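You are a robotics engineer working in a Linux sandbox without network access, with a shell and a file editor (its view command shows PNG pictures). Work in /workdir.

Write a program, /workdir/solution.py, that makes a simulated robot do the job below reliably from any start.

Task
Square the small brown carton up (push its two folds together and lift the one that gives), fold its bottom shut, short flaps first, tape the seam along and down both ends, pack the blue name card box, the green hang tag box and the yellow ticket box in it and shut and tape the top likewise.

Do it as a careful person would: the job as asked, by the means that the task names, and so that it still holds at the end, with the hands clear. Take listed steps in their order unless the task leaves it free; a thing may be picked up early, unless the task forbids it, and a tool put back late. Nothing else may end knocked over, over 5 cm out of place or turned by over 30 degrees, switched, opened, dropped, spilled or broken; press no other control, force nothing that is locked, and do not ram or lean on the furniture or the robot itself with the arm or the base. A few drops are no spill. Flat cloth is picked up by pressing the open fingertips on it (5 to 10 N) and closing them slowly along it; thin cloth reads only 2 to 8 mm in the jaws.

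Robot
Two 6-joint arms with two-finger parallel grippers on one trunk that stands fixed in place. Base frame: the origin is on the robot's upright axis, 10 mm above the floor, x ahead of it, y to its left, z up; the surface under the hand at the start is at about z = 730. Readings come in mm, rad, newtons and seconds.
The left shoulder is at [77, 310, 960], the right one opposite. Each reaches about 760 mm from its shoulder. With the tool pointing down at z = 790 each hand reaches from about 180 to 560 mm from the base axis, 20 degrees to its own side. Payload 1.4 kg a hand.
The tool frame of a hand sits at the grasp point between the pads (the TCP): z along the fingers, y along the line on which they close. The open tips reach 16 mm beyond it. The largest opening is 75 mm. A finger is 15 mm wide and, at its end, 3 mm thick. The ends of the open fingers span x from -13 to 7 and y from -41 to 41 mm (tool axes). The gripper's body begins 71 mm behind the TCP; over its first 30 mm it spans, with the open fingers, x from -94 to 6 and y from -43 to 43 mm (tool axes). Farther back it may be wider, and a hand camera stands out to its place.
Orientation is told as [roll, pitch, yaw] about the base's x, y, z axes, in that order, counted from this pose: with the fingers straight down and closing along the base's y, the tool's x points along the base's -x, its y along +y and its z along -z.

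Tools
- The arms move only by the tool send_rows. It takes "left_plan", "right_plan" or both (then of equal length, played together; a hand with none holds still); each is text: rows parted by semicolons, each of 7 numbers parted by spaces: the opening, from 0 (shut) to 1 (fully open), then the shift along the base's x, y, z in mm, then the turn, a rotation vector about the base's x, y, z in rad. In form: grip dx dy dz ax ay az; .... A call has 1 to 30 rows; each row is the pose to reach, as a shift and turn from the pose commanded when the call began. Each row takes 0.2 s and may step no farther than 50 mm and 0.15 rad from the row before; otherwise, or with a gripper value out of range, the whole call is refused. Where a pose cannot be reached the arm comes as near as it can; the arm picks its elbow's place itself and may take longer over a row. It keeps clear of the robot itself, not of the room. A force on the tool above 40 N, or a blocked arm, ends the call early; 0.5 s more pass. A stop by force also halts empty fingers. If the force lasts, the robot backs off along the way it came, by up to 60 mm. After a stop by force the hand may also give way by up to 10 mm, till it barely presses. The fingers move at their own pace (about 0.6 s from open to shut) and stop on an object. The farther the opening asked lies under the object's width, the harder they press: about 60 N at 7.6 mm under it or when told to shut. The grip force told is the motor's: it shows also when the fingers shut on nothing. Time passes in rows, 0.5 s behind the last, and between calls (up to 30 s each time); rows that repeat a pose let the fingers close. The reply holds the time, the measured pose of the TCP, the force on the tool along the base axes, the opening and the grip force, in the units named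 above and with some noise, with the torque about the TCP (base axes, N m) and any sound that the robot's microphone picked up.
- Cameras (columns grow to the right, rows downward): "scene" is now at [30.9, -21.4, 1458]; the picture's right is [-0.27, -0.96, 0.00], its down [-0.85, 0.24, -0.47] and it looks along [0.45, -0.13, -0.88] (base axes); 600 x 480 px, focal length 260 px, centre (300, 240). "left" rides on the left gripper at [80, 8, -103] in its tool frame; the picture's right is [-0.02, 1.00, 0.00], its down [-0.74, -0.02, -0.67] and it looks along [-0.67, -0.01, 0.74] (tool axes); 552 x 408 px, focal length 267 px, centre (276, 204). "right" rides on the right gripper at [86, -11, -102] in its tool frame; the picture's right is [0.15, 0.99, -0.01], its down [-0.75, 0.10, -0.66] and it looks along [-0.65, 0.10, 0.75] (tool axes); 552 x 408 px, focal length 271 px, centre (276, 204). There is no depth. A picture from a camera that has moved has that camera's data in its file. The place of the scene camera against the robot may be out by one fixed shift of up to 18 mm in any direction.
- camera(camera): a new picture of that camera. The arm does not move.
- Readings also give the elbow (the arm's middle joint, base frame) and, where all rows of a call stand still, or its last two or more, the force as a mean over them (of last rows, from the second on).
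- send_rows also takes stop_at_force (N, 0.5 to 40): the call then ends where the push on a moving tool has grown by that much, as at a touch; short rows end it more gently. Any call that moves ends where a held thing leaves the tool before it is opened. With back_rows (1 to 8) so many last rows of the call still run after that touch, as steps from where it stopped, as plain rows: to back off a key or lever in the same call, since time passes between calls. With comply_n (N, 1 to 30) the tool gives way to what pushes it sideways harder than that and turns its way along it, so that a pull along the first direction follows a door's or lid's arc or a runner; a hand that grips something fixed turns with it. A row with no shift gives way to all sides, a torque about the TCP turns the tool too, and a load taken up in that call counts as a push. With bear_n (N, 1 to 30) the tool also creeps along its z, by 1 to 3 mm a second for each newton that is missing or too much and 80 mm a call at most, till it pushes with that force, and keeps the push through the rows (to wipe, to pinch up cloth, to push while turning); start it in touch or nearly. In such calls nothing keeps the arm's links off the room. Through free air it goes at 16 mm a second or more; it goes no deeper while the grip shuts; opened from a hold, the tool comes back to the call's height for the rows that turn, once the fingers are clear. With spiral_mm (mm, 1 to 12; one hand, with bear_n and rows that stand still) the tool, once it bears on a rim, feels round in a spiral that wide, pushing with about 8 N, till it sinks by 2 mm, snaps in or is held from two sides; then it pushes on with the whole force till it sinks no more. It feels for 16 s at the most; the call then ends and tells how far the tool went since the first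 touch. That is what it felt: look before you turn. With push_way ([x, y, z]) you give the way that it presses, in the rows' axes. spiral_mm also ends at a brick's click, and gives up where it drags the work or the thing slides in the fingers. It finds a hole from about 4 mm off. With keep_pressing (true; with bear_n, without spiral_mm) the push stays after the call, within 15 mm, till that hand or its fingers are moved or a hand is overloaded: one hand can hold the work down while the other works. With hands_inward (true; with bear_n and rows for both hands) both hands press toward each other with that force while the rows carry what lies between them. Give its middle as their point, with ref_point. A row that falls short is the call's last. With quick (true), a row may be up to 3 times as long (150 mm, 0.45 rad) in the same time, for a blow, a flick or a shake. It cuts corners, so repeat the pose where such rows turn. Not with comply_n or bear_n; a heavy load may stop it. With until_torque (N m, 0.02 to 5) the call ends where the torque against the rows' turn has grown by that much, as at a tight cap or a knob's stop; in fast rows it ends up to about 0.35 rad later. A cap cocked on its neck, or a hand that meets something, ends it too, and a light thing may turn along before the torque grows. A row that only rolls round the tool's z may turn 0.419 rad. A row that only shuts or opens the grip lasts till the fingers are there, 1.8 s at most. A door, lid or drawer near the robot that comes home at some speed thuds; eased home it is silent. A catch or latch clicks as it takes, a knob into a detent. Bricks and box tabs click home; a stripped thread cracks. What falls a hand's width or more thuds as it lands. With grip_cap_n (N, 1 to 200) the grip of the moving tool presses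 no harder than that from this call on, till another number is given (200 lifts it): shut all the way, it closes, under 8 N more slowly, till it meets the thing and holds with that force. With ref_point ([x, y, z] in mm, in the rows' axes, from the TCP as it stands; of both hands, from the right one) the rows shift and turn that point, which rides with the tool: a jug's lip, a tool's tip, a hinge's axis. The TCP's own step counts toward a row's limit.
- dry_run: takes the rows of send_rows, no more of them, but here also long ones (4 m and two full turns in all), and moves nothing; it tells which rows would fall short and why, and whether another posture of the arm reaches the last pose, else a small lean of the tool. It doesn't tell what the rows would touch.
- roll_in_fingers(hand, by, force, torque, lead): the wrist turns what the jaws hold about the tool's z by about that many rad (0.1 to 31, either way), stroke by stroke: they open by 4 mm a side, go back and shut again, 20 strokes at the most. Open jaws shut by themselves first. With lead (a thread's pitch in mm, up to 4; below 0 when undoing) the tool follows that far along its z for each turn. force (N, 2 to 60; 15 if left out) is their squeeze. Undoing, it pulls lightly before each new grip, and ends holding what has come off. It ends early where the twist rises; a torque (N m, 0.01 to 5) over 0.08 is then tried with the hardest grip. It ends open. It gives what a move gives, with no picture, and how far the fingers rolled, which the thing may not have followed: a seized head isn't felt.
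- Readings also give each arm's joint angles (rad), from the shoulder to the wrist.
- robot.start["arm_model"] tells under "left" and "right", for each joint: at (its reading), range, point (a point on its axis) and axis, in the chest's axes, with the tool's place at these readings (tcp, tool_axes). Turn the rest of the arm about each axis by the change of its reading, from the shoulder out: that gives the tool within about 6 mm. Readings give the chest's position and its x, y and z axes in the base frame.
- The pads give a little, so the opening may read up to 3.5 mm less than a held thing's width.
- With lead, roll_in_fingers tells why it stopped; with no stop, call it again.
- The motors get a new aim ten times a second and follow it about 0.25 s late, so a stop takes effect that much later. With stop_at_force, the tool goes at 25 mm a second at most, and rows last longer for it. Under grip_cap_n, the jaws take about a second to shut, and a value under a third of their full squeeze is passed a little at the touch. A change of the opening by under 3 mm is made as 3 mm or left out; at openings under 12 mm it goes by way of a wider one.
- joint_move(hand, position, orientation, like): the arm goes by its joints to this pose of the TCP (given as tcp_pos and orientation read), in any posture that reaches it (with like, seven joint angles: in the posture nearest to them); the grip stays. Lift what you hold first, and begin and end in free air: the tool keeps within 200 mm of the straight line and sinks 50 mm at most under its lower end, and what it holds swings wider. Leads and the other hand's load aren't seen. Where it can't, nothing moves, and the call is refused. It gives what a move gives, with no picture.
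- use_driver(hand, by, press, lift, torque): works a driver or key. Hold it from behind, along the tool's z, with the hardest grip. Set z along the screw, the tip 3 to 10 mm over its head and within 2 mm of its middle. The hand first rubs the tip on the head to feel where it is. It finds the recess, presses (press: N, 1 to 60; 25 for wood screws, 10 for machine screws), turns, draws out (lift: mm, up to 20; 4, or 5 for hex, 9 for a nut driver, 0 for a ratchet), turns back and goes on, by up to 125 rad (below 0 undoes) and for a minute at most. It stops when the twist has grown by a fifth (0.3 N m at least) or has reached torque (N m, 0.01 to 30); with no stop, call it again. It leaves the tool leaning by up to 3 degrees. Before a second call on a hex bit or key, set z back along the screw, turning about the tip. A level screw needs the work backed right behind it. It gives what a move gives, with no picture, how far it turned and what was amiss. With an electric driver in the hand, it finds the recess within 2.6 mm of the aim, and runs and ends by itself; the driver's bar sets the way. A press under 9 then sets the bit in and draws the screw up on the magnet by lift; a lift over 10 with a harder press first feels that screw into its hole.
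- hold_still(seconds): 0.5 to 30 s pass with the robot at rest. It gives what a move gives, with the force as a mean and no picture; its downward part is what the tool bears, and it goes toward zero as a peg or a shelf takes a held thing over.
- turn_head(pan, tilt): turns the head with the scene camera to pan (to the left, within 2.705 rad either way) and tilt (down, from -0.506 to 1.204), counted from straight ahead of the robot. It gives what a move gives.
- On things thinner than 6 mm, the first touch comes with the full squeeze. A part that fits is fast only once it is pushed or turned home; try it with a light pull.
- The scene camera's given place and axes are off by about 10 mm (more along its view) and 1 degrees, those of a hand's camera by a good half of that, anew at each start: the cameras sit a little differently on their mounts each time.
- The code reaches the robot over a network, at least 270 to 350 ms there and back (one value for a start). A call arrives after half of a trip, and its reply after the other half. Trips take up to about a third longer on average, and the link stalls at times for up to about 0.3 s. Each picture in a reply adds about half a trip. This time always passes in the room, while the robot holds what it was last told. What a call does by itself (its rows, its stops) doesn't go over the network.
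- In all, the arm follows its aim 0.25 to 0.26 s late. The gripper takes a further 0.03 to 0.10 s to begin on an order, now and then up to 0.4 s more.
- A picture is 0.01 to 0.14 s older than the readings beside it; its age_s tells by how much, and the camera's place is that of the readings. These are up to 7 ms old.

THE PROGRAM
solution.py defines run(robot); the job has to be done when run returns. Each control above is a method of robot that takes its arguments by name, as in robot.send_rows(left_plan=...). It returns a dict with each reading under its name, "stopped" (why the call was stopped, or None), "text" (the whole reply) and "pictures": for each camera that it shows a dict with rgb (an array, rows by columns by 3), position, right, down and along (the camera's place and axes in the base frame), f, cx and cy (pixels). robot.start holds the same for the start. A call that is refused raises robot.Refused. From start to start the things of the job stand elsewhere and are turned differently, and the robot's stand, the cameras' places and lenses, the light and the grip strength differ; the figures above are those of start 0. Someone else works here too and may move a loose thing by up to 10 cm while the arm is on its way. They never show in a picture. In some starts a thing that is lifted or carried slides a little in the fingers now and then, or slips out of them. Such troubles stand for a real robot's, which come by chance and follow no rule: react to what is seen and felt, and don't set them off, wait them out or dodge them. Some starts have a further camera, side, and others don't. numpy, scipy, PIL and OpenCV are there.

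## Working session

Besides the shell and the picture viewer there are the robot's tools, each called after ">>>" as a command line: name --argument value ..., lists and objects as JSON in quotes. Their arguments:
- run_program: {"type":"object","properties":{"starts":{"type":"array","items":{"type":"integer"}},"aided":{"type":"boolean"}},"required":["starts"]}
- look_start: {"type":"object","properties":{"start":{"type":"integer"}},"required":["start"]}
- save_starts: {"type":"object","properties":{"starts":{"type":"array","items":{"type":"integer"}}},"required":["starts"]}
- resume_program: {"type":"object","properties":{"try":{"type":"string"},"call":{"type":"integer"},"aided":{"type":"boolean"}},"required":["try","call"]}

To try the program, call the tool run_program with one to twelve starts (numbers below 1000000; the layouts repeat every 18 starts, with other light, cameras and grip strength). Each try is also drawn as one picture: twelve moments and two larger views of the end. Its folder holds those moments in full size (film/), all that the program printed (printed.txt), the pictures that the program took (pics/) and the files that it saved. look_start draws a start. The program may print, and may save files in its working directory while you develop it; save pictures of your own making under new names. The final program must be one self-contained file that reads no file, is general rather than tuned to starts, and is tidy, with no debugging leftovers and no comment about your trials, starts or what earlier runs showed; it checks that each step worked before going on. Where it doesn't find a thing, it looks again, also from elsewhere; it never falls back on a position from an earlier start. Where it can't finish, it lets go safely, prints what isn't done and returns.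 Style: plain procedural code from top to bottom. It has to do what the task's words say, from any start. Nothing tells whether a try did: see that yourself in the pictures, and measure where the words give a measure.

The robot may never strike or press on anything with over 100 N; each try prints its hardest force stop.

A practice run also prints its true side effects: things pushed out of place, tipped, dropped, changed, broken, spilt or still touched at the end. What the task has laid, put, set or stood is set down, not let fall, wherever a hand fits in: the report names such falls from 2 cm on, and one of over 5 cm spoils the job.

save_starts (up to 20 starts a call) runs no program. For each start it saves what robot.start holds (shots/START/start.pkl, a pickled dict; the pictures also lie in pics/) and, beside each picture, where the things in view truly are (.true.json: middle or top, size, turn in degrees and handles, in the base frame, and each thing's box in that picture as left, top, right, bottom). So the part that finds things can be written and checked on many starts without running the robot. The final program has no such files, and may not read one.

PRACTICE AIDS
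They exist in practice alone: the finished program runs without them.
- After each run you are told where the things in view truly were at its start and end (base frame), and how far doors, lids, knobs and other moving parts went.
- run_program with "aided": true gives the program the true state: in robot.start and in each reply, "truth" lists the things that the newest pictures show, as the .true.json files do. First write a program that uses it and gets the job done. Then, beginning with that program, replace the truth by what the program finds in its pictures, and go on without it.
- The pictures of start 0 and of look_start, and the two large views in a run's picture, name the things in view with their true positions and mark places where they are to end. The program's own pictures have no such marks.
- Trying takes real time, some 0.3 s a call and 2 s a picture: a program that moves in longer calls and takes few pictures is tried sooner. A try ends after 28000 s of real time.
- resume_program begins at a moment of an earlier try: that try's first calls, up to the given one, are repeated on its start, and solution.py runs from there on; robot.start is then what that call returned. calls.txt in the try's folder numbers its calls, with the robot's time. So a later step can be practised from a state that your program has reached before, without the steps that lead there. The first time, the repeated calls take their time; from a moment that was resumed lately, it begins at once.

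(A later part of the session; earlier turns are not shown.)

```bash
cd /workdir && cat src/c_*.py
```

```text
# ---------------------------------------------------------------- fitting outlines to pictures

CORNERS = np.array([[a, b, c] for a in (-1, 1) for b in (-1, 1) for c in (-1, 1)], float)
TIP_CORNER = TIP + [3, 0, 0]
EDGES = [(axis, np.insert([a, b], axis, 0.0)) for axis in range(3) for a in (-1.0, 1.0) for b in (-1.0, 1.0)]


def corners(solid):
    return solid.middle + (CORNERS * solid.half) @ solid.R.T


def in_sight(view, points, margin=6):
    """Which points lie in the picture and are not hidden by the robot."""
    pixels = project(view, points)
    rays = points - view.place
    length = np.linalg.norm(rays, axis=-1)
    seen = (rays @ view.axes[:, 2] > 40) & (pixels > 3).all(-1) & (pixels < np.array(view.rgb.shape[1::-1]) - 4).all(-1)
    for ball in np.vstack(view.arms):
        d = ball[:3] - view.place
        if d @ d > 75 ** 2:
            along = rays @ d / length
            seen &= (along < 0) | (along > length + ball[3]) | (d @ d - along ** 2 > (ball[3] + margin) ** 2)
    if view.place[2] > 880:
        seen &= view.place[0] + rays[..., 0] * np.minimum(1, (view.place[2] - 870) / np.maximum(-rays[..., 2], 1)) > 168
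    return seen


def silhouette(view, solids):
    mask = np.zeros(view.rgb.shape[:2], np.uint8)
    for solid in solids:
        pixels = np.clip(project(view, corners(solid)), -3000, 3000)
        cv2.fillConvexPoly(mask, cv2.convexHull(np.round(pixels * 16).astype(np.int32)), 1, shift=4)
    return mask.astype(np.float32)


def outline(view, solids, spacing=6):
    """Points on the visible outline of the solids: solid's number, place in its axes, pixel, outward normal."""
    number, local, normals = [], [], []
    for i, solid in enumerate(solids):
        eye = (view.place - solid.middle) @ solid.R
        for axis, signs in EDGES:
            if np.sum(signs * eye > solid.half) == 1 and solid.half[axis] > 6:
                count = max(2, int(2 * solid.half[axis] / spacing))
                points = signs + np.outer(np.linspace(-1, 1, count + 2)[1:-1], np.eye(3)[axis])
                out = cross(np.eye(3)[axis], signs * solid.half - eye)
                out = (solid.R @ out * np.sign(out @ signs)) @ view.axes
                number += [i] * count
                local += list(points)
                normals += [unit(out[:2])] * count
    number, local, normals = np.array(number), np.array(local), np.array(normals)
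    points = placed(solids, number, local)
    pixels = project(view, points)
    beside = sample(silhouette(view, solids), pixels[:, None] + normals[:, None] * np.array([[2], [3.5], [6]]))
    keep = (beside.max(1) < 0.5) & in_sight(view, points)
    return number[keep], local[keep], pixels[keep], normals[keep]


def placed(solids, number, local):
    middle, R, half = (np.array([getattr(solid, key) for solid in solids])[number] for key in ("middle", "R", "half"))
    return middle + np.einsum("nij,nj->ni", R, local * half)


def warmth(view):
    """High on brown card; about zero on the table and on anything grey."""
    if not hasattr(view, "warmth"):
        rgb = cv2.GaussianBlur(view.rgb, (0, 0), 0.7) + 12
        view.warmth = np.log(rgb[..., 0] / rgb[..., 2]) * 0.75 + np.log(rgb[..., 0] / rgb[..., 1]) * 0.25
    return view.warmth


def match_outline(view, solids, radius, signal):
    """For each outline point, the place nearby where the signal falls most steeply outward."""
    number, local, pixels, normals = outline(view, solids)
    if not len(number):
        return Record(number=number, local=local, pixels=pixels, normals=normals, expected=0)
    steps = np.arange(-radius - 3, radius + 3.1, 0.5)
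    line = pixels[:, None] + normals[:, None] * steps[:, None]
    tangent = normals[:, None, ::-1] * [1, -1]
    profile = np.mean([sample(signal(view), line + k * tangent) for k in (-1.5, 0, 1.5)], 0)
    fall = -ndimage.gaussian_filter1d(profile, 2, axis=1, order=1)[:, 5:-5] * 7
    steps = steps[5:-5]
    best = 1 + (fall * (1 - 0.4 * (steps / radius) ** 2))[:, 1:-1].argmax(1)
    a, b, c = (fall[np.arange(len(best)), best + k] for k in (-1, 0, 1))
    good = (b > 0.12) & (b >= a) & (b >= c)
    found = pixels + normals * (steps[best] + 0.25 * (c - a) / np.maximum(2 * b - a - c, 1e-6))[:, None]
    return Record(number=number[good], local=local[good], pixels=found[good], normals=normals[good],
                  expected=len(number))


def fit(views, model, start, spread, radii, signal=warmth):
    """Parameters, near the start, at which model(parameters) has the outline that the views show.

    Also gives the share of the outline that is found where the model has it."""
    start, spread = np.array(start, float), np.array(spread, float)

    def misses(z):
        solids = model(start + z * spread)
        return np.concatenate([np.sum((project(view, placed(solids, m.number, m.local)) - m.pixels) * m.normals, 1)
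                               for view, m in zip(views, matches)])

    z = np.zeros(len(start))
    for radius in radii:
        solids = model(start + z * spread)
        matches = [match_outline(view, solids, radius, signal) for view in views]
        miss = misses(z)
        slope = np.column_stack([(misses(z + 0.01 * e) - miss) / 0.01 for e in np.eye(len(z))])
        change = np.zeros(len(z))
        for scale in np.linspace(radius, max(0.5, radius / 5), 6):
            weight = 1 / (1 + ((miss + slope @ change) / scale) ** 2) / (1.5 + scale) ** 2
            change = -np.linalg.solve(slope.T * weight @ slope + np.eye(len(z)), slope.T @ (weight * miss) + z)
        z = z + change
    return start + z * spread, np.sum(np.abs(misses(z)) < 1.5) / max(1, sum(m.expected for m in matches))


# ---------------------------------------------------------------- the carton's shape
# Carton axes: x along the long walls, y from the front wall to the back wall, z toward the bottom flaps.

LENGTH, WIDTH, BOARD, FLAP = 220.0, 140.0, 3.5, 70.5
LONG_HALF, SHORT_HALF = 45.5, 42.0  # half the height of a long wall, of a short wall
FLAT = 2 * DEG
BOTTOM, TOP = 0, 1
LYING, BOTTOM_UP, ON_END, TOP_UP = turn(np.pi / 2 * X), np.eye(3), turn(np.pi / 2 * Y), turn(np.pi * Y)


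def carton_axes(carton):
    return turn(carton.yaw * Z) @ carton.stance


def panels(carton):
    """The carton resting on the table: for front, right, back and left in turn the wall, bottom flap and top flap."""
    a, b = LENGTH / 2 * X, WIDTH / 2 * heading(carton.shear)
    hinges = [-a - b, a - b, a + b, b - a, -a - b]
    parts = []
    for k in range(4):
        along, middle = unit(hinges[k + 1] - hinges[k]), (hinges[k] + hinges[k + 1]) / 2
        inward = cross(Z, along)
        middle = middle - BOARD / 2 * inward
        length, half = (WIDTH, SHORT_HALF) if k % 2 else (LENGTH, LONG_HALF)
        parts.append((middle, np.column_stack([along, inward, Z]), [length, BOARD, 2 * half]))
        for end, up in ((BOTTOM, Z), (TOP, -Z)):
            out = np.cos(carton.flaps[end, k]) * up + np.sin(carton.flaps[end, k]) * inward
            parts.append((middle + half * up + FLAP / 2 * out, np.column_stack([along, cross(out, along), out]),
                          [length - 5, BOARD, FLAP]))
    R = carton_axes(carton)
    solids = [block(R @ middle, R @ axes, size) for middle, axes, size in parts]
    bearing_parts = solids if abs(R[2, 2]) > 0.1 else solids[::3]
    origin = np.r_[carton.place[:2], S.table - min(corners(solid)[:, 2].min() for solid in bearing_parts)]
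    return [block(origin + solid.middle, solid.R, 2 * solid.half) for solid in solids]


def tape_strips(carton, end):
    """The tape along one seam and down both short walls, as thin solids with y pointing into the carton."""
    walls = panels(carton)[::3]
    along, out = walls[0].R[:, 0], walls[0].R[:, 2] * (1 if end == BOTTOM else -1)
    seam = block((walls[0].middle + walls[2].middle) / 2 + (LONG_HALF + BOARD) * out,
                 np.column_stack([along, -out, cross(out, along)]), [LENGTH, 0, TAPE_WIDTH])
    return [seam] + [block(wall.middle + 22 * out - BOARD / 2 * wall.R[:, 1], wall.R, [TAPE_WIDTH, 0, 48])
                     for wall in walls[1::2]]


def carton_with(carton, **values):
    return Record(**{**vars(carton), **values})


def keep_carton(carton):
    S.carton, S.things["carton"] = carton, panels(carton)


# ---------------------------------------------------------------- finding things on the table

CELL = 3.0
MAP = np.stack(np.meshgrid(np.arange(110, 960, CELL), np.arange(-900, 620, CELL), indexing="ij"), -1)


def colours(rgb, seen=True):
    """Red and blue against green (logs, grey is 0) and brightness."""
    rgb = rgb / S.grey + 2
    return Record(red=np.log(rgb[..., 0] / rgb[..., 1]), blue=np.log(rgb[..., 2] / rgb[..., 1]), light=rgb[..., 1],
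                  seen=seen)


def top_view(view, height):
    """The picture laid out on a level plane."""
    points = np.dstack([MAP, np.full(MAP.shape[:2], height)])
    return colours(sample(view.rgb, project(view, points)), in_sight(view, points, 4))


def inland(points):
    """How far these points lie inside the table's edge."""
    cells = np.clip(np.round((points[..., :2] - MAP[0, 0]) / CELL).astype(int), 0, np.array(MAP.shape[:2]) - 1)
    return S.inland[cells[..., 0], cells[..., 1]]


def best_place(layers, yaws, allowed=True):
    """Where a pattern fits best. layers: pairs of a map and a function that gives the pattern's weight at (x, y)."""
    best = -np.inf, None, None
    reach = max(size for _, _, size in layers)
    x, y = np.meshgrid(*[CELL * np.arange(-int(reach / CELL), int(reach / CELL) + 1)] * 2, indexing="ij")
    for yaw in yaws:
        u, v = np.cos(yaw) * x + np.sin(yaw) * y, np.cos(yaw) * y - np.sin(yaw) * x
        score = 0
        for image, pattern, _ in layers:
            weight = pattern(u, v).astype(np.float32)
            score = score + cv2.filter2D(image.astype(np.float32), -1, weight / weight.sum(),
                                         borderType=cv2.BORDER_CONSTANT) / len(layers)
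        score = np.where(allowed, score, -9)
        cell = np.unravel_index(score.argmax(), score.shape)
        if score[cell] > best[0]:
            best = score[cell], np.r_[MAP[cell], 0], yaw
    return best


def patch(x0, x1, y0, y1):
    return lambda x, y: (x > x0) & (x < x1) & (y > y0) & (y < y1)


def is_table(top):
    return top.seen & (top.red < -0.08) & (top.red > -0.33) & (top.blue < -0.02) & (top.blue > -0.33)


def is_card(top):
    return top.seen & (top.red > 0.1) & (top.red < 0.33) & (top.blue < -0.18) & (top.blue > -0.6)


def is_tape(top):
    return top.seen & (top.red > 0.26) & (top.red < 0.55) & (top.blue < -0.52)


def find_table(view):
    """Takes grey from the robot's base plate, then finds the table's top and the leaflet that stands on it."""
    plate = np.array([[[x, y, 866] for x in (90, 110, 130) for y in (-130, -90, 60, 100)]], float)
    S.grey = np.median(sample(view.rgb, project(view, plate))[0], 0)
    S.grey /= S.grey[1]
    top = top_view(view, S.table)
    parts, count = ndimage.label(ndimage.binary_opening(is_table(top), iterations=3))
    if not count:
        raise Failed("the table is not seen")
    sizes = np.bincount(parts.ravel())[1:]
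    green = np.isin(parts, 1 + np.flatnonzero(sizes > 0.08 * sizes.max()))
    hull = cv2.convexHull(np.argwhere(green)[:, ::-1].astype(np.int32))
    S.inland = CELL * ndimage.distance_transform_edt(cv2.fillConvexPoly(np.zeros(green.shape, np.uint8), hull, 1))
    paper = top.seen & (top.red > -0.06) & (S.inland > 0)
    white = paper & (top.red < 0.09) & (np.abs(top.blue) < 0.14) & (top.light > 0.85 * np.median(top.light[green]))
    score, foot, yaw = best_place([(white, patch(0, 22, -210, 210), 250),
                                   (-1.0 * white, patch(-25, 0, -210, 210), 250),
                                   (paper - 1.0 * is_table(top), patch(0, 110, -210, 210), 250)],
                                  np.arange(-40, 41, 2) * DEG, MAP[..., 0] > 450)
    if score < 0.25:
        raise Failed("the leaflet is not seen")
    R = turn(yaw * Z)
    slant = R @ turn(LEAFLET_LEAN * Y)
    foot[2] = S.table
    S.things["leaflet"] = [block(foot + slant @ [10, 0, 145], slant, [30, 440, 290]),
                           block(foot + R @ [145, 0, 130], R, [100, 440, 260])]


LEAFLET_LEAN = 20 * DEG


def find_flat_carton(view):
    """The flat carton's place, and its turn but for half a circle."""
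    top = top_view(view, S.table + 9)
    score, middle, yaw = best_place([(is_card(top) - 1.0 * is_table(top), patch(-180, 180, -116, 116), 220)],
                                    np.arange(-180, 0, 3) * DEG, S.inland > 30)
    if score < 0.45:
        return None
    return Record(place=middle, yaw=yaw, shear=FLAT, flaps=np.zeros((2, 4)), stance=LYING, taped=())


def carton_values(carton):
    return np.r_[carton.place[:2], carton.yaw, carton.shear, carton.flaps.ravel()]


def carton_from(carton, v):
    return carton_with(carton, place=np.r_[v[:2], 0], yaw=v[2], shear=max(FLAT, v[3]), flaps=v[4:].reshape(2, 4))


def leeway(shear=0.0, flaps=0.0):
    """How far the carton's values may have changed."""
    return np.r_[15, 15, 0.1, shear, np.broadcast_to(flaps, (2, 4)).ravel()]


def refit_carton(views, carton, spread=leeway(), radii=(5, 3, 2)):
    values, share = fit(views, lambda v: panels(carton_from(carton, v)), carton_values(carton), spread, radii)
    return carton_from(carton, values), share


def drawn_to_card(view, carton, spread):
    """The carton changed so that its silhouette covers most brown card and least else, and how well it does."""
    picture = colours(cv2.GaussianBlur(view.rgb, (0, 0), 0.8))
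    card = (2.0 * (is_card(picture) | is_tape(picture)) - 1).astype(np.float32)
    for reach in (70, 15):
        shape = silhouette(view, panels(carton))
        x, y, w, h = cv2.boundingRect(shape.astype(np.uint8))
        window = np.pad(card, reach, constant_values=-1)[y:y + h + 2 * reach, x:x + w + 2 * reach]
        best = cv2.minMaxLoc(cv2.matchTemplate(window, shape[y:y + h, x:x + w], cv2.TM_CCORR))[3]
        middle = np.mean([solid.middle for solid in panels(carton)], 0)
        slope = project(view, middle + [X, Y]) - project(view, middle)
        carton = carton_with(carton, place=carton.place + np.r_[np.linalg.solve(slope.T, np.array(best) - reach), 0])
    values, score = carton_values(carton), np.vdot(silhouette(view, panels(carton)), card)
    for size in (2, 1, 1, 1, 0.5, 0.5, 0.5, 0.25, 0.25, 0.25):
        for step in np.diag(size * spread)[spread > 0]:
            for trial in (values + step, values - step):
                covered = np.vdot(silhouette(view, panels(carton_from(carton, trial))), card)
                if covered > score:
                    values, score = trial, covered
    return carton_from(carton, values), score


def tape_mismatch(view, carton):
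    """At how many of the carton's pixels there is tape where none should be, or none where it should."""
    strips = [strip for end in carton.taped for strip in tape_strips(carton, end)
              if strip.R[:, 1] @ (view.place - strip.middle) < 0]
    seen = is_tape(colours(cv2.GaussianBlur(view.rgb, (0, 0), 0.8)))
    return np.vdot(silhouette(view, panels(carton)), np.abs(silhouette(view, strips) - seen))


def slot_darkness(views, carton):
    """How dark the slots between the upper layer's flaps are, where this turn of the flat carton has them."""
    along = heading(carton.yaw)
    rows = np.array([[carton.place + (S.table + 12) * Z + x * along + y * cross(Z, along) for x in np.arange(-56, -23, 2)]
                     for y in (-105, -90, -75, -60, 60, 75, 90, 105)])
    dips = []
    for view in views:
        light = sample(view.rgb[..., 0], project(view, rows))[in_sight(view, rows).all(1)]
        dips += list(1 - light.min(1) / np.median(light, 1))
    return np.median(dips) if dips else 0


def right_way_round(views, carton):
    return max((carton, carton_with(carton, yaw=wrap(carton.yaw + np.pi))), key=lambda c: slot_darkness(views, c))


def between_fingertips(views, camera):
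    """The middle between the open fingertips' near corners, in the camera's axes."""
    eye = Record(place=camera.place, axes=camera.axes, f=views[0].f, centre=views[0].centre)
    light = np.percentile([view.rgb.max(2) for view in views], 65, axis=0)
    steps = np.arange(-30, 30.1, 0.25)
    rays = []
    for side in (-1, 1):
        tip, root = project(eye, TIP_CORNER + [[0, 38.3 * side, 0], [0, 40.3 * side, -20]])
        along = unit(tip - root)
        grid = tip + steps[:, None, None] * along + steps[:, None] * along[::-1] * [-1, 1]
        window = sample(light, grid)
        parts = ndimage.label(window < np.percentile(window, [4, 60]).mean())[0]
        cells = np.argwhere(parts == 1 + np.bincount(parts[:8].ravel(), minlength=2)[1:].argmax())
        end = cells[:, 0].max()
        pixel = grid[end, int(round(cells[cells[:, 0] > end - 10, 1].mean()))]
        rays.append(np.r_[(pixel - eye.centre) / eye.f, 1])
    depths = np.linalg.lstsq(np.c_[-rays[0], rays[1]], 76.6 * camera.axes[1], rcond=None)[0]
    return depths @ rays / 2


def calibrate(views, carton):
    """Fits the joints' offsets, the cameras' errors and the table's height to views of the flat carton."""
    arm_spread = np.r_[np.array([0.4, 0.4, 0.4, 2.5, 2.5, 2.5]) * DEG, 7, 7, 7, 0.3, 0.3, 0.5, [0.4 * DEG] * 3]
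    tips = {hand: between_fingertips([view for view in views if view.name == hand], S.camera[hand]) for hand in HANDS}

    def model(v):
        S.table, S.camera["scene"].error = v[3], v[4:10]
        for hand, part in zip(HANDS, (v[10:25], v[25:40])):
            camera = S.camera[hand]
            misplaced = (TIP_CORNER - camera.place) @ camera.axes - turn(part[12:]) @ tips[hand]
            camera.error = part[9:] + np.r_[misplaced, NONE]
            S.arm[hand].offset, S.arm[hand].shift = part[:6], part[6:9]
        for view in views:
            located(view)
        keep_carton(carton_with(carton, place=np.r_[v[:2], 0], yaw=v[2]))
        return S.things["carton"]

    return fit(views, model, np.r_[carton.place[:2], carton.yaw, 740, np.zeros(36)],
               np.r_[20, 20, 0.1, 12, 8, 8, 10, [0.8 * DEG] * 3, arm_spread, arm_spread],
               (45, 35, 25, 16, 10, 6, 4, 3, 2))[1]



# ---------------------------------------------------------------- the three boxes

BOX_SIZE = np.array([97.0, 57.5, 34.5])
BOX_COLOURS = {"blue name card box": lambda top: (top.blue > 0.14) & (top.red < -0.1),
               "green hang tag box": lambda top: (top.red + top.blue < -0.55) & (top.red < -0.28),
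               "yellow ticket box": lambda top: (top.blue < -0.3 - 1.5 * top.red) & (np.abs(top.red - 0.1) < 0.17)}


def unlike_table(view):
    """Zero on the table, lit or in shadow, and high on all else."""
    if not hasattr(view, "unlike_table"):
        rgb = cv2.GaussianBlur(view.rgb, (0, 0), 0.7) + 2
        tint = np.log(rgb[..., ::2] / rgb[..., 1:2])
        top = top_view(view, S.table)
        table = is_table(top) & (S.inland > 0)
        usual = np.median([top.red[table], top.blue[table]], 1) if table.sum() > 300 else [-0.16, -0.14]
        view.unlike_table = np.clip(2.5 * np.linalg.norm(tint - usual - np.log(S.grey[::2]), axis=2) - 0.1, 0, 0.45)
    return view.unlike_table


def box_at(values):
    return block([values[0], values[1], S.table + values[5] / 2], turn(values[2] * Z), values[3:])


def spot_box(view, name):
    """Roughly where the view has this box on the table: x, y and turn."""
    top = top_view(view, S.table + 28)
    colour = top.seen & BOX_COLOURS[name](top)
    lid, label = patch(-50, 50, -30, 30), patch(-38, 38, -19, 19)
    white = top.seen & (np.abs(top.red) < 0.1) & (np.abs(top.blue) < 0.2) & ~is_table(top)
    score, middle, yaw = best_place([(colour, lambda x, y: lid(x, y) & ~label(x, y), 60),
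                                     ((colour | white) - 1.0 * is_table(top), lid, 60)],
                                    np.arange(0, 180, 6) * DEG,
                                    (S.inland > 0) & (ndimage.uniform_filter(1.0 * colour, 33) > 0.04))
    return np.r_[middle[:2], yaw] if score > 0.4 else None


def refit_box(views, values, radii):
    return fit(views, lambda v: [box_at(v)], np.r_[values[:3], BOX_SIZE], [15, 15, 0.15, 5, 3, 2], radii, unlike_table)


# ---------------------------------------------------------------- the tape gun
# Gun axes: x from the handle to the roller, z along the roller. It lies on its side, z up.

GUN_HEIGHT = 29.0
HANDLE = block([-89.5, -17, 0], np.eye(3), [124, 22, 28])
ROLL, ROLL_RADIUS, TAPE_WIDTH = np.array([38.0, 9, 0]), 53.0, 48.0
ROLLER, ROLLER_RADIUS = np.array([141.5, -50.5, 0]), 12.0


def redness(view):
    if not hasattr(view, "redness"):
        rgb = cv2.GaussianBlur(view.rgb, (0, 0), 0.7) / S.grey + 4
        view.redness = np.clip(np.log(rgb[..., 0] / rgb[..., 1]), -0.1, 0.5)
    return view.redness


def gun_parts(place, R):
    """The handle, and the roll as a polygon."""
    across = 2 * ROLL_RADIUS * np.array([np.cos(np.pi / 16), np.sin(np.pi / 16)]) * 1.01
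    roll = [block(place + R @ ROLL, R @ turn(k * np.pi / 8 * Z), [*across, TAPE_WIDTH]) for k in range(8)]
    return [block(place + R @ HANDLE.middle, R @ HANDLE.R, 2 * HANDLE.half), *roll]


def gun_lying(values):
    return np.r_[values[:2], S.table + GUN_HEIGHT], turn(values[2] * Z)


def spot_gun(view):
    """Roughly where the view has the gun on the table: x, y and turn."""
    top = top_view(view, S.table + 42)
    red = top.seen & (top.red > 0.58)
    orange = top.seen & ~red & (top.red > 0.2) & (top.blue < -0.4)

    def ring(inner, outer):
        return lambda x, y: np.abs(2 * np.hypot(x - ROLL[0], y - ROLL[1]) - inner - outer) <= outer - inner

    score, middle, yaw = best_place([(red, patch(-150, -30, -27, -7), 160), (red, ring(0, 33), 160),
                                     (orange, ring(40, 53), 160)], np.arange(-180, 180, 4) * DEG,
                                    ndimage.binary_dilation(S.inland > 0, iterations=30))
    return np.r_[middle[:2], yaw] if score > 0.5 else None


def refit_gun(views, values, radii):
    return fit(views, lambda v: gun_parts(*gun_lying(v)), values, [15, 15, 0.15], radii, redness)
```

```bash
cd /workdir && cat src/d_*.py src/e_*.py src/f_*.py
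```

```text
# ---------------------------------------------------------------- looking round

def turn_head(pan=-0.15):
    S.now = S.robot.turn_head(pan=pan, tilt=1.05)


def survey():
    """Finds the table and the flat carton, and calibrates arms and cameras on the carton."""
    learn_cameras()
    S.table, S.gun_moved = 740.0, False
    S.things = {"leaflet": [block([720, -200, 870], np.eye(3), [200, 900, 270])]}
    park(*HANDS)
    turn_head()
    views = [look("scene")]
    find_table(views[0])
    carton = right_way_round(views, refit_carton(views, find_flat_carton(views[0]), radii=(8, 5, 3, 2))[0])
    keep_carton(carton)
    for hand in HANDS:
        for goal in viewpoints(hand, carton.place + S.table * Z, 7):
            travel(**{hand: goal})
            views.append(look(hand))
        park(hand)
    calibrate(views, carton)
    for hand in HANDS:
        S.arm[hand].goal = aim(where(hand), true_pose(hand)[1], OPEN)
    find_table(look("scene"))
    look_round("tape gun", *BOX_COLOURS)


def keep_gun(values):
    S.gun = values
    place, R = gun_lying(values)
    S.things["tape gun"] = [gun_parts(place, R)[0], block(place + R @ [25, 9, 0], R, [130, 106, 58]),
                       block(place + R @ [115, -32, 0], R, [80, 64, 58])]


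def measure(view, name, rough):
    """Fits a box or the gun to the view, notes where it is, and tells whether it is there."""
    radii = (8, 5, 3, 2) if view.name in HANDS else (4, 3, 2)
    values, share = (refit_box if name in BOX_COLOURS else refit_gun)([view], rough, radii)
    if share > 0.3 and name in BOX_COLOURS:
        S.things[name] = [box_at(values)]
    elif share > 0.3:
        keep_gun(values)
    return share > 0.3


def note(view, name):
    rough = spot_box(view, name) if name in BOX_COLOURS else spot_gun(view)
    return rough is not None and measure(view, name, rough)


def hand_for(name):
    return "left" if name in BOX_COLOURS else "right"


def note_from_near(name, target, count):
    hand = hand_for(name)
    ranges = (200, 260) if name in BOX_COLOURS else (250, 310)
    for goal in (viewpoints(hand, target, count, ranges, 52 * DEG) or viewpoints(hand, target, count))[::-SIDE[hand]]:
        travel(**{hand: goal})
        if note(look(hand), name):
            return True
    return False


def search(name):
    """Looks for a thing with the head turned to either side, then with a hand's camera."""
    for pan in (0.4, -0.7):
        turn_head(pan)
        view = look("scene")
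        turn_head()
        if note(view, name):
            return
    if not any(note_from_near(name, np.array([x, y * SIDE[hand_for(name)], S.table]), 1)
               for x, y in ((330, 420), (560, 380), (560, 120), (330, 150))):
        raise Failed(f"the {name} is not found")


def look_round(*names):
    park(*HANDS)
    view = look("scene")
    for name in [name for name in names if not note(view, name)]:
        search(name)


def look_over(name):
    """Measures a box or the gun from nearby, with a hand's camera."""
    if name not in S.things or not note_from_near(name, S.things[name][0].middle, 3):
        look_round(name)
        note_from_near(name, S.things[name][0].middle, 3)
    return S.things[name][0]


def still_there(name):
    """Tells whether the hand over a box or the gun sees it where it was."""
    known = S.things[name][0]
    rough = np.r_[known.middle[:2], bearing(known.R[:, 0])] if name in BOX_COLOURS else S.gun
    return measure(look(hand_for(name)), name, rough) and np.linalg.norm(S.things[name][0].middle - known.middle) < 8


def locate_carton(guesses, **freedom):
    """With the arms out of the way, finds which of the guesses the carton is like, and where it is."""
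    park(*HANDS)
    view = look("scene")
    spread = leeway(**freedom)
    rough = [drawn_to_card(view, carton_with(guess, yaw=guess.yaw + change * DEG), spread)
             for guess in guesses for change in (0, -25, 25)]
    carton, share, _ = max(((*refit_carton([view], carton, spread), covered) for carton, covered in rough),
                           key=lambda found: (2 + found[1]) * (found[2] - 2 * tape_mismatch(view, found[0])))
    if share < 0.3:
        raise Failed("the carton is not as it should be")
    keep_carton(carton)
    return carton


def inspect_carton(hand):
    """Measures the carton more closely, with a hand's camera."""
    views = []
    for goal in viewpoints(hand, S.carton.place + (S.table + 100) * Z, 3, (270, 320), 50 * DEG):
        travel(**{hand: goal})
        views.append(look(hand))
    keep_carton(refit_carton(views, S.carton, leeway(0.05, 0.03), (10, 6, 4, 3, 2))[0])
    return views

# ---------------------------------------------------------------- handling the boxes

BOX_GRIP, BOX_WEIGHT = 20, 1.8


def box_grasps(box):
    """Ways to take a box across its width, the upright ones first."""
    return [aim(np.r_[box.middle[:2], S.table + 19], tool_axes(np.sin(tilt) * side - np.cos(tilt) * Z, side), OPEN,
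                point=np.array([0, 0, 6.0]))
            for tilt in np.array([0, -10, 10, -20, 20, -30]) * DEG for side in (box.R[:, 0], -box.R[:, 0])]


def carried_to(goal, solid, middle, R):
    """The goal that goes along when the solid is put at this middle with these axes."""
    change = R @ solid.R.T
    return changed(goal, place=middle + change @ (goal.place - solid.middle), R=change @ goal.R)


def take_up(hand, weight, middle, places, radii):
    """From now on the arm bears this weight and keeps these balls clear too."""
    p, R = true_pose(hand)
    S.arm[hand].load, S.arm[hand].carried = (weight, (middle - p) @ R), np.c_[(places - p) @ R, radii]


def let_go(hand):
    S.arm[hand].load, S.arm[hand].carried = (0.0, NONE), np.zeros((0, 4))


def drag_box(name, spot):
    """Drags a box some way toward the spot, the fingertips on its lid."""
    box, solids = S.things[name][0], obstacles(name)

    def cost(shift):
        room = min(distances(box.middle + np.outer([0.5, 1], shift), solid).min() for solid in solids)
        return np.linalg.norm(box.middle + shift - spot.middle) - 2 * min(room, 60)

    shift = min((length * heading(angle * DEG) for length in (70, 110) for angle in range(0, 360, 15)), key=cost)
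    top, way = box.middle + box.half[2] * Z - 8 * unit(shift), unit(shift)
    leans = [tool_axes(np.sin(tilt * DEG) * toward - np.cos(tilt * DEG) * Z, side * toward) for tilt in range(15, 66, 10)
             for side in (-1, 1) for toward in map(heading, np.arange(0, 360, 15) * DEG)]
    above, touch, end = easiest("left", ([aim(top + step, R, 20) for step in (30 * Z, NONE, shift)] for R in leans), name)
    travel(left=above)
    settle("left", within=2)
    move(8, left=[touch, changed(touch, push=-9 * Z), changed(end, push=3 * way - 9 * Z), end, changed(end, 30 * Z)])
    S.things[name] = [block(box.middle + shift, box.R, 2 * box.half)]


def holds_box():
    return S.now["left_width"] > 45


def take_box(name, grasp):
    """Lifts the box and tells whether the hand has it."""
    travel(left=changed(grasp, 70 * Z))
    if not still_there(name):
        return False
    move(12, left=changed(grasp, 30 * Z))
    settle("left", within=1.5)
    move(8, left=grasp)
    move(options=dict(grip_cap_n=BOX_GRIP), left=[changed(grasp, opening=0)] * 7)
    box = S.things.pop(name)[0]
    take_up("left", BOX_WEIGHT, box.middle, corners(box), np.zeros(8))
    move(15, left=changed(grasp, 70 * Z, opening=0))
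    if not holds_box():
        drop_grip("left")
    return holds_box()


def drop_grip(hand):
    let_go(hand)
    move(**{hand: changed(S.arm[hand].goal, opening=30)})


def free_place(name):
    """The nearest place for a box that is within easy reach and out of the way."""
    box, shoulder = S.things[name][0], np.array([60, 300, S.table + 15])
    places = np.c_[MAP[::4, ::4].reshape(-1, 2), np.full(MAP[::4, ::4, 0].size, shoulder[2])]
    radius = np.linalg.norm(places - shoulder, axis=1)
    ends = places + np.array([-22, 22])[:, None, None] * (places - shoulder) / radius[:, None]
    room = np.min([distances(ends, solid) - 72 for solid in obstacles(name)]
                  + [distances(ends, solid) - 42 for solid in S.zone] + [inland(ends) - 48], axis=(0, 1))
    room = np.min([room, radius - 260, 520 - radius, places[:, 0] - 290], axis=0)
    place = places[np.argmin(np.linalg.norm(places - box.middle, axis=1) - 20 * np.minimum(room, 0))]
    return block(np.r_[place[:2], box.middle[2]], turn(bearing(place - shoulder) * Z), 2 * box.half)


def move_box(name):
    """Puts a box in a free place, or draws it nearer if it is out of reach."""
    box, spot = S.things[name][0], free_place(name)
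    plans = [[changed(g, 70 * Z), g, changed(put, 70 * Z), put] for g in box_grasps(box) for half in (0, np.pi)
             for put in [carried_to(g, box, spot.middle, spot.R @ turn(half * Z))]]
    _, grasp, over, put = plan = easiest("left", plans, name)
    if ease("left", plan, obstacles(*BOX_COLOURS)) < 5:
        return drag_box(name, spot)
    if take_box(name, grasp):
        travel(25, left=changed(over, opening=0))
        if not (holds_box() and move(10, left=changed(put, -Z, opening=0)) or holds_box()):
            return drop_grip("left")
        let_go("left")
        move(15, left=[put, put, put, over])
        S.things[name] = [spot]


def clear_boxes():
    """Moves the boxes out of the zone in which the carton is handled."""
    for attempt in range(10):
        names = [name for name in BOX_COLOURS for box in S.things[name]
                 if min(distances(np.vstack([corners(box), box.middle]), solid).min() for solid in S.zone) < 0]
        if not names:
            return
        name = max(names, key=lambda name: S.things[name][0].middle[1])
        look_over(name)
        move_box(name)
        look_round(*BOX_COLOURS)

# ---------------------------------------------------------------- squaring the carton up

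def leaning(inward, tilt, pitch=0):
    """Fingers that close along a level direction and lean that way by tilt, and away from the robot by pitch."""
    ahead = cross(Z, inward) * np.sign(-inward[1])
    down = np.sin(pitch * DEG) * ahead - np.cos(pitch * DEG) * Z
    return tool_axes(np.sin(tilt * DEG) * inward + np.cos(tilt * DEG) * down, -ahead)


def floor_area(place, yaw, x0, x1, y0, y1):
    R = turn(yaw * Z)
    return block(np.r_[place[:2], S.table + 30] + R @ [(x0 + x1) / 2, (y0 + y1) / 2, 0], R, [x1 - x0, y1 - y0, 60])


def rim(solid):
    """Points round a solid's foot."""
    loop = corners(solid)[[0, 2, 6, 4, 0]] + 10 * Z
    return np.vstack([np.linspace(a, b, 10) for a, b in zip(loop, loop[1:])])


def room_round(solid):
    points = rim(solid)
    return min(distances(points, part).min() for part in S.things["leaflet"] + S.things["tape gun"])


def choose_work_place():
    """Where the carton is to stand: on the table, facing the robot, in reach of both arms and clear of all else."""
    def cost(place):
        yaw = bearing(place) - np.pi / 2
        room = [inland(rim(floor_area(place, yaw, -115, 115, -75, 75))).min() - 25, inland(place) - 100,
                room_round(floor_area(place, yaw, -115, 255, -116, 116)) - 30,
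                room_round(floor_area(place, yaw, 250, 340, -30, 100)) - 15]
        return np.linalg.norm((place - [420, -70, 0]) * [1, 0.6, 0]) - 5 * np.minimum(room, 0).sum()

    place = min((np.array([x, y, 0.0]) for x in range(380, 531, 10) for y in range(-120, 41, 10)), key=cost)
    S.work = Record(place=place, yaw=bearing(place) - np.pi / 2)


def sliding_way(carton):
    """The flat carton's poses on its way to the work place."""
    end = S.work.place + WIDTH / 2 * heading(S.work.yaw)
    swing = wrap(S.work.yaw - carton.yaw)
    shifts = sorted((np.array([x, y, 0.0]) for x in range(-120, 61, 15) for y in range(-60, 151, 15)), key=np.linalg.norm)
    way = []
    for part in np.linspace(0, 1, 2 + int(abs(swing) / (12 * DEG)))[1:-1]:
        place, yaw = carton.place + part * (end - carton.place), carton.yaw + part * swing
        free = (shift for shift in shifts if room_round(floor_area(place + shift, yaw, -182, 182, -116, 116)) > 25)
        way.append((place + next(free, NONE), yaw))
    return way + [(end, carton.yaw + swing)]


def make_room():
    choose_work_place()
    S.folding = Record(place=np.array([418.0, 20, 0]), yaw=-np.pi / 2)
    S.taping = [choose_taping_place(height) for height in SEAM_HEIGHT]
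    lasting = [floor_area(spot.place, 0, -135, 135, -135, 140) for spot in (S.folding, *S.taping)]
    S.zone = [*lasting, floor_area(S.work.place, S.work.yaw, -275, 300, -140, 140),
              *(floor_area(place, yaw, -195, 195, -130, 130) for place, yaw in sliding_way(S.carton))]
    clear_boxes()
    S.zone = lasting


def slide_flat_carton():
    """Slides the flat carton to the work place under two fingertips."""
    for stroke in range(9):
        carton = locate_carton([S.carton])
        way = [(carton.place, carton.yaw)] + sliding_way(carton)[:5]
        if len(way) == 2 and np.linalg.norm(way[1][0] - carton.place) < 18 and abs(way[1][1] - carton.yaw) < 6 * DEG:
            return
        swing = way[-1][1] - carton.yaw
        paths = {}
        for hand in HANDS:
            spots = np.array([place + (S.table + 9) * Z - SIDE[hand] * 92 * heading(S.work.yaw + yaw - carton.yaw - swing / 2)
                              for place, yaw in way])
            drags = [NONE] + [3 * unit(step + 1e-6) for step in np.diff(spots, axis=0)]
            paths[hand] = easiest(hand, ([aim(spot, leaning(SIDE[hand] * heading(S.work.yaw), 20, pitch), push=drag - 5 * Z)
                                          for spot, drag in zip(spots, drags)] for pitch in (0, 15, -15, 30, 45)), "carton")
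        travel(**{hand: changed(path[0], 50 * Z, push=NONE) for hand, path in paths.items()})
        move(10, **{hand: [changed(path[0], push=NONE), path[0]] for hand, path in paths.items()})
        move(7, **{hand: path[1:] for hand, path in paths.items()})
        move(12, **{hand: [changed(path[-1], up * Z, push=NONE) for up in (0, 50)] for hand, path in paths.items()})
    raise Failed("the flat carton does not slide to the work place")


def raise_fold(carton, height, overbend):
    """The left fingertips stop the left fold; the right ones push the other toward it, lift it and take it over."""
    u, start = heading(carton.yaw), carton.shear / DEG
    hinge = carton.place + (LENGTH - WIDTH * np.cos(carton.shear)) / 2 * u + S.table * Z
    lower_finger = TIP + [0, -12, 0]

    def fold(angle):
        return hinge + (WIDTH + 1) * (np.cos(angle * DEG) * u + np.sin(angle * DEG) * Z) + (height - 5) * Z

    def pusher(angle, pitch):
        return aim(fold(angle), leaning(-u, np.interp(angle, [0, 45, 90, 130], [38, 48, 42, 36]), pitch), 24,
                   point=lower_finger)

    pitch = max((0, 8, 16, 24), key=lambda p: min(0.15, reach_margin("right", [pusher(a, p) for a in (0, 45, 90, 135)])))
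    stop = easiest("left", ([aim(hinge - (LENGTH + 14) * u, leaning(u, 38, p))] for p in (0, 8, 16, 24)), "carton")[0]
    ready = changed(pusher(start, pitch), 16 * u)
    travel(left=changed(stop, 40 * Z - 10 * u), right=changed(ready, 35 * Z + 10 * u))
    move(8, left=changed(stop, 8 * Z), right=changed(ready, 4 * Z))
    settle(*HANDS, within=2)
    move(4, left=[changed(stop, -2 * Z), changed(stop, -2 * Z, push=-8 * Z)])
    stop = changed(stop, place=where("left"))
    if start < 5:
        down = changed(ready, -(height + 2) * Z)
        move(4, right=[down, changed(down, push=-3 * Z)])
        hinge[2] = where("right", lower_finger)[2]
        ready = changed(pusher(start, pitch), 16 * u)
    move(4, right=ready)
    settle("right", within=1.2)
    hinge += u * ((stop.place - hinge) @ u + LENGTH + 4)
    move(3, right=changed(pusher(start, pitch), -8 * u))

    def squeeze(angle, force, down=0):
        line = unit(fold(angle) - stop.place)
        return changed(stop, push=force * line * [1, 1, 0] - 8 * Z), changed(pusher(angle, pitch), push=-force * line - down * Z)

    def go(*stages):
        left, right = zip(*(squeeze(*stage) for stage in stages))
        move(5, left=list(left), right=list(right))

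    def need(angle):
        return np.interp(angle, [6, 12, 25, 40, 55, 70, 85], [26, 22, 15, 10, 7, 5, 4])

    if start < 5:
        go((2, 8), (4.5, 16), (6, 24), (7.5, 26))
    go((max(start, 10), need(start) / 1.1),
       *[(a, need(a), np.interp(a, [60, 85], [0, 5])) for a in (15, 25, 40, 55, 70, 85) if a > start])
    move(10, left=[stop, changed(stop, 15 * Z - 20 * u), changed(stop, 120 * Z - 120 * u)])
    move(7, right=[squeeze(a, 1, 6)[1] for a in np.linspace(95, overbend, 5)])
    move(7, right=[squeeze(a, 0, down)[1] for a, down in ((115, 3), (100, 1), (88, 0))]
         + [changed(pusher(88, pitch), 40 * u + 30 * Z)])
    return hinge - LENGTH / 2 * u


def square_up():
    overbend = 135
    for height in (6.5, 8.5, 5, 7.5, 10, 6):
        carton = S.carton
        front = raise_fold(carton, height, overbend) * [1, 1, 0]
        guesses = [carton_with(carton, shear=shear, place=front + WIDTH / 2 * np.cos(shear) * heading(carton.yaw))
                   for shear in np.array([88, 2, 20, 40, 60, 110]) * DEG]
        keep_carton(guesses[0])
        shear = locate_carton(guesses, shear=0.2).shear / DEG
        if shear > 74:
            return
    raise Failed("the carton does not stay square")
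```

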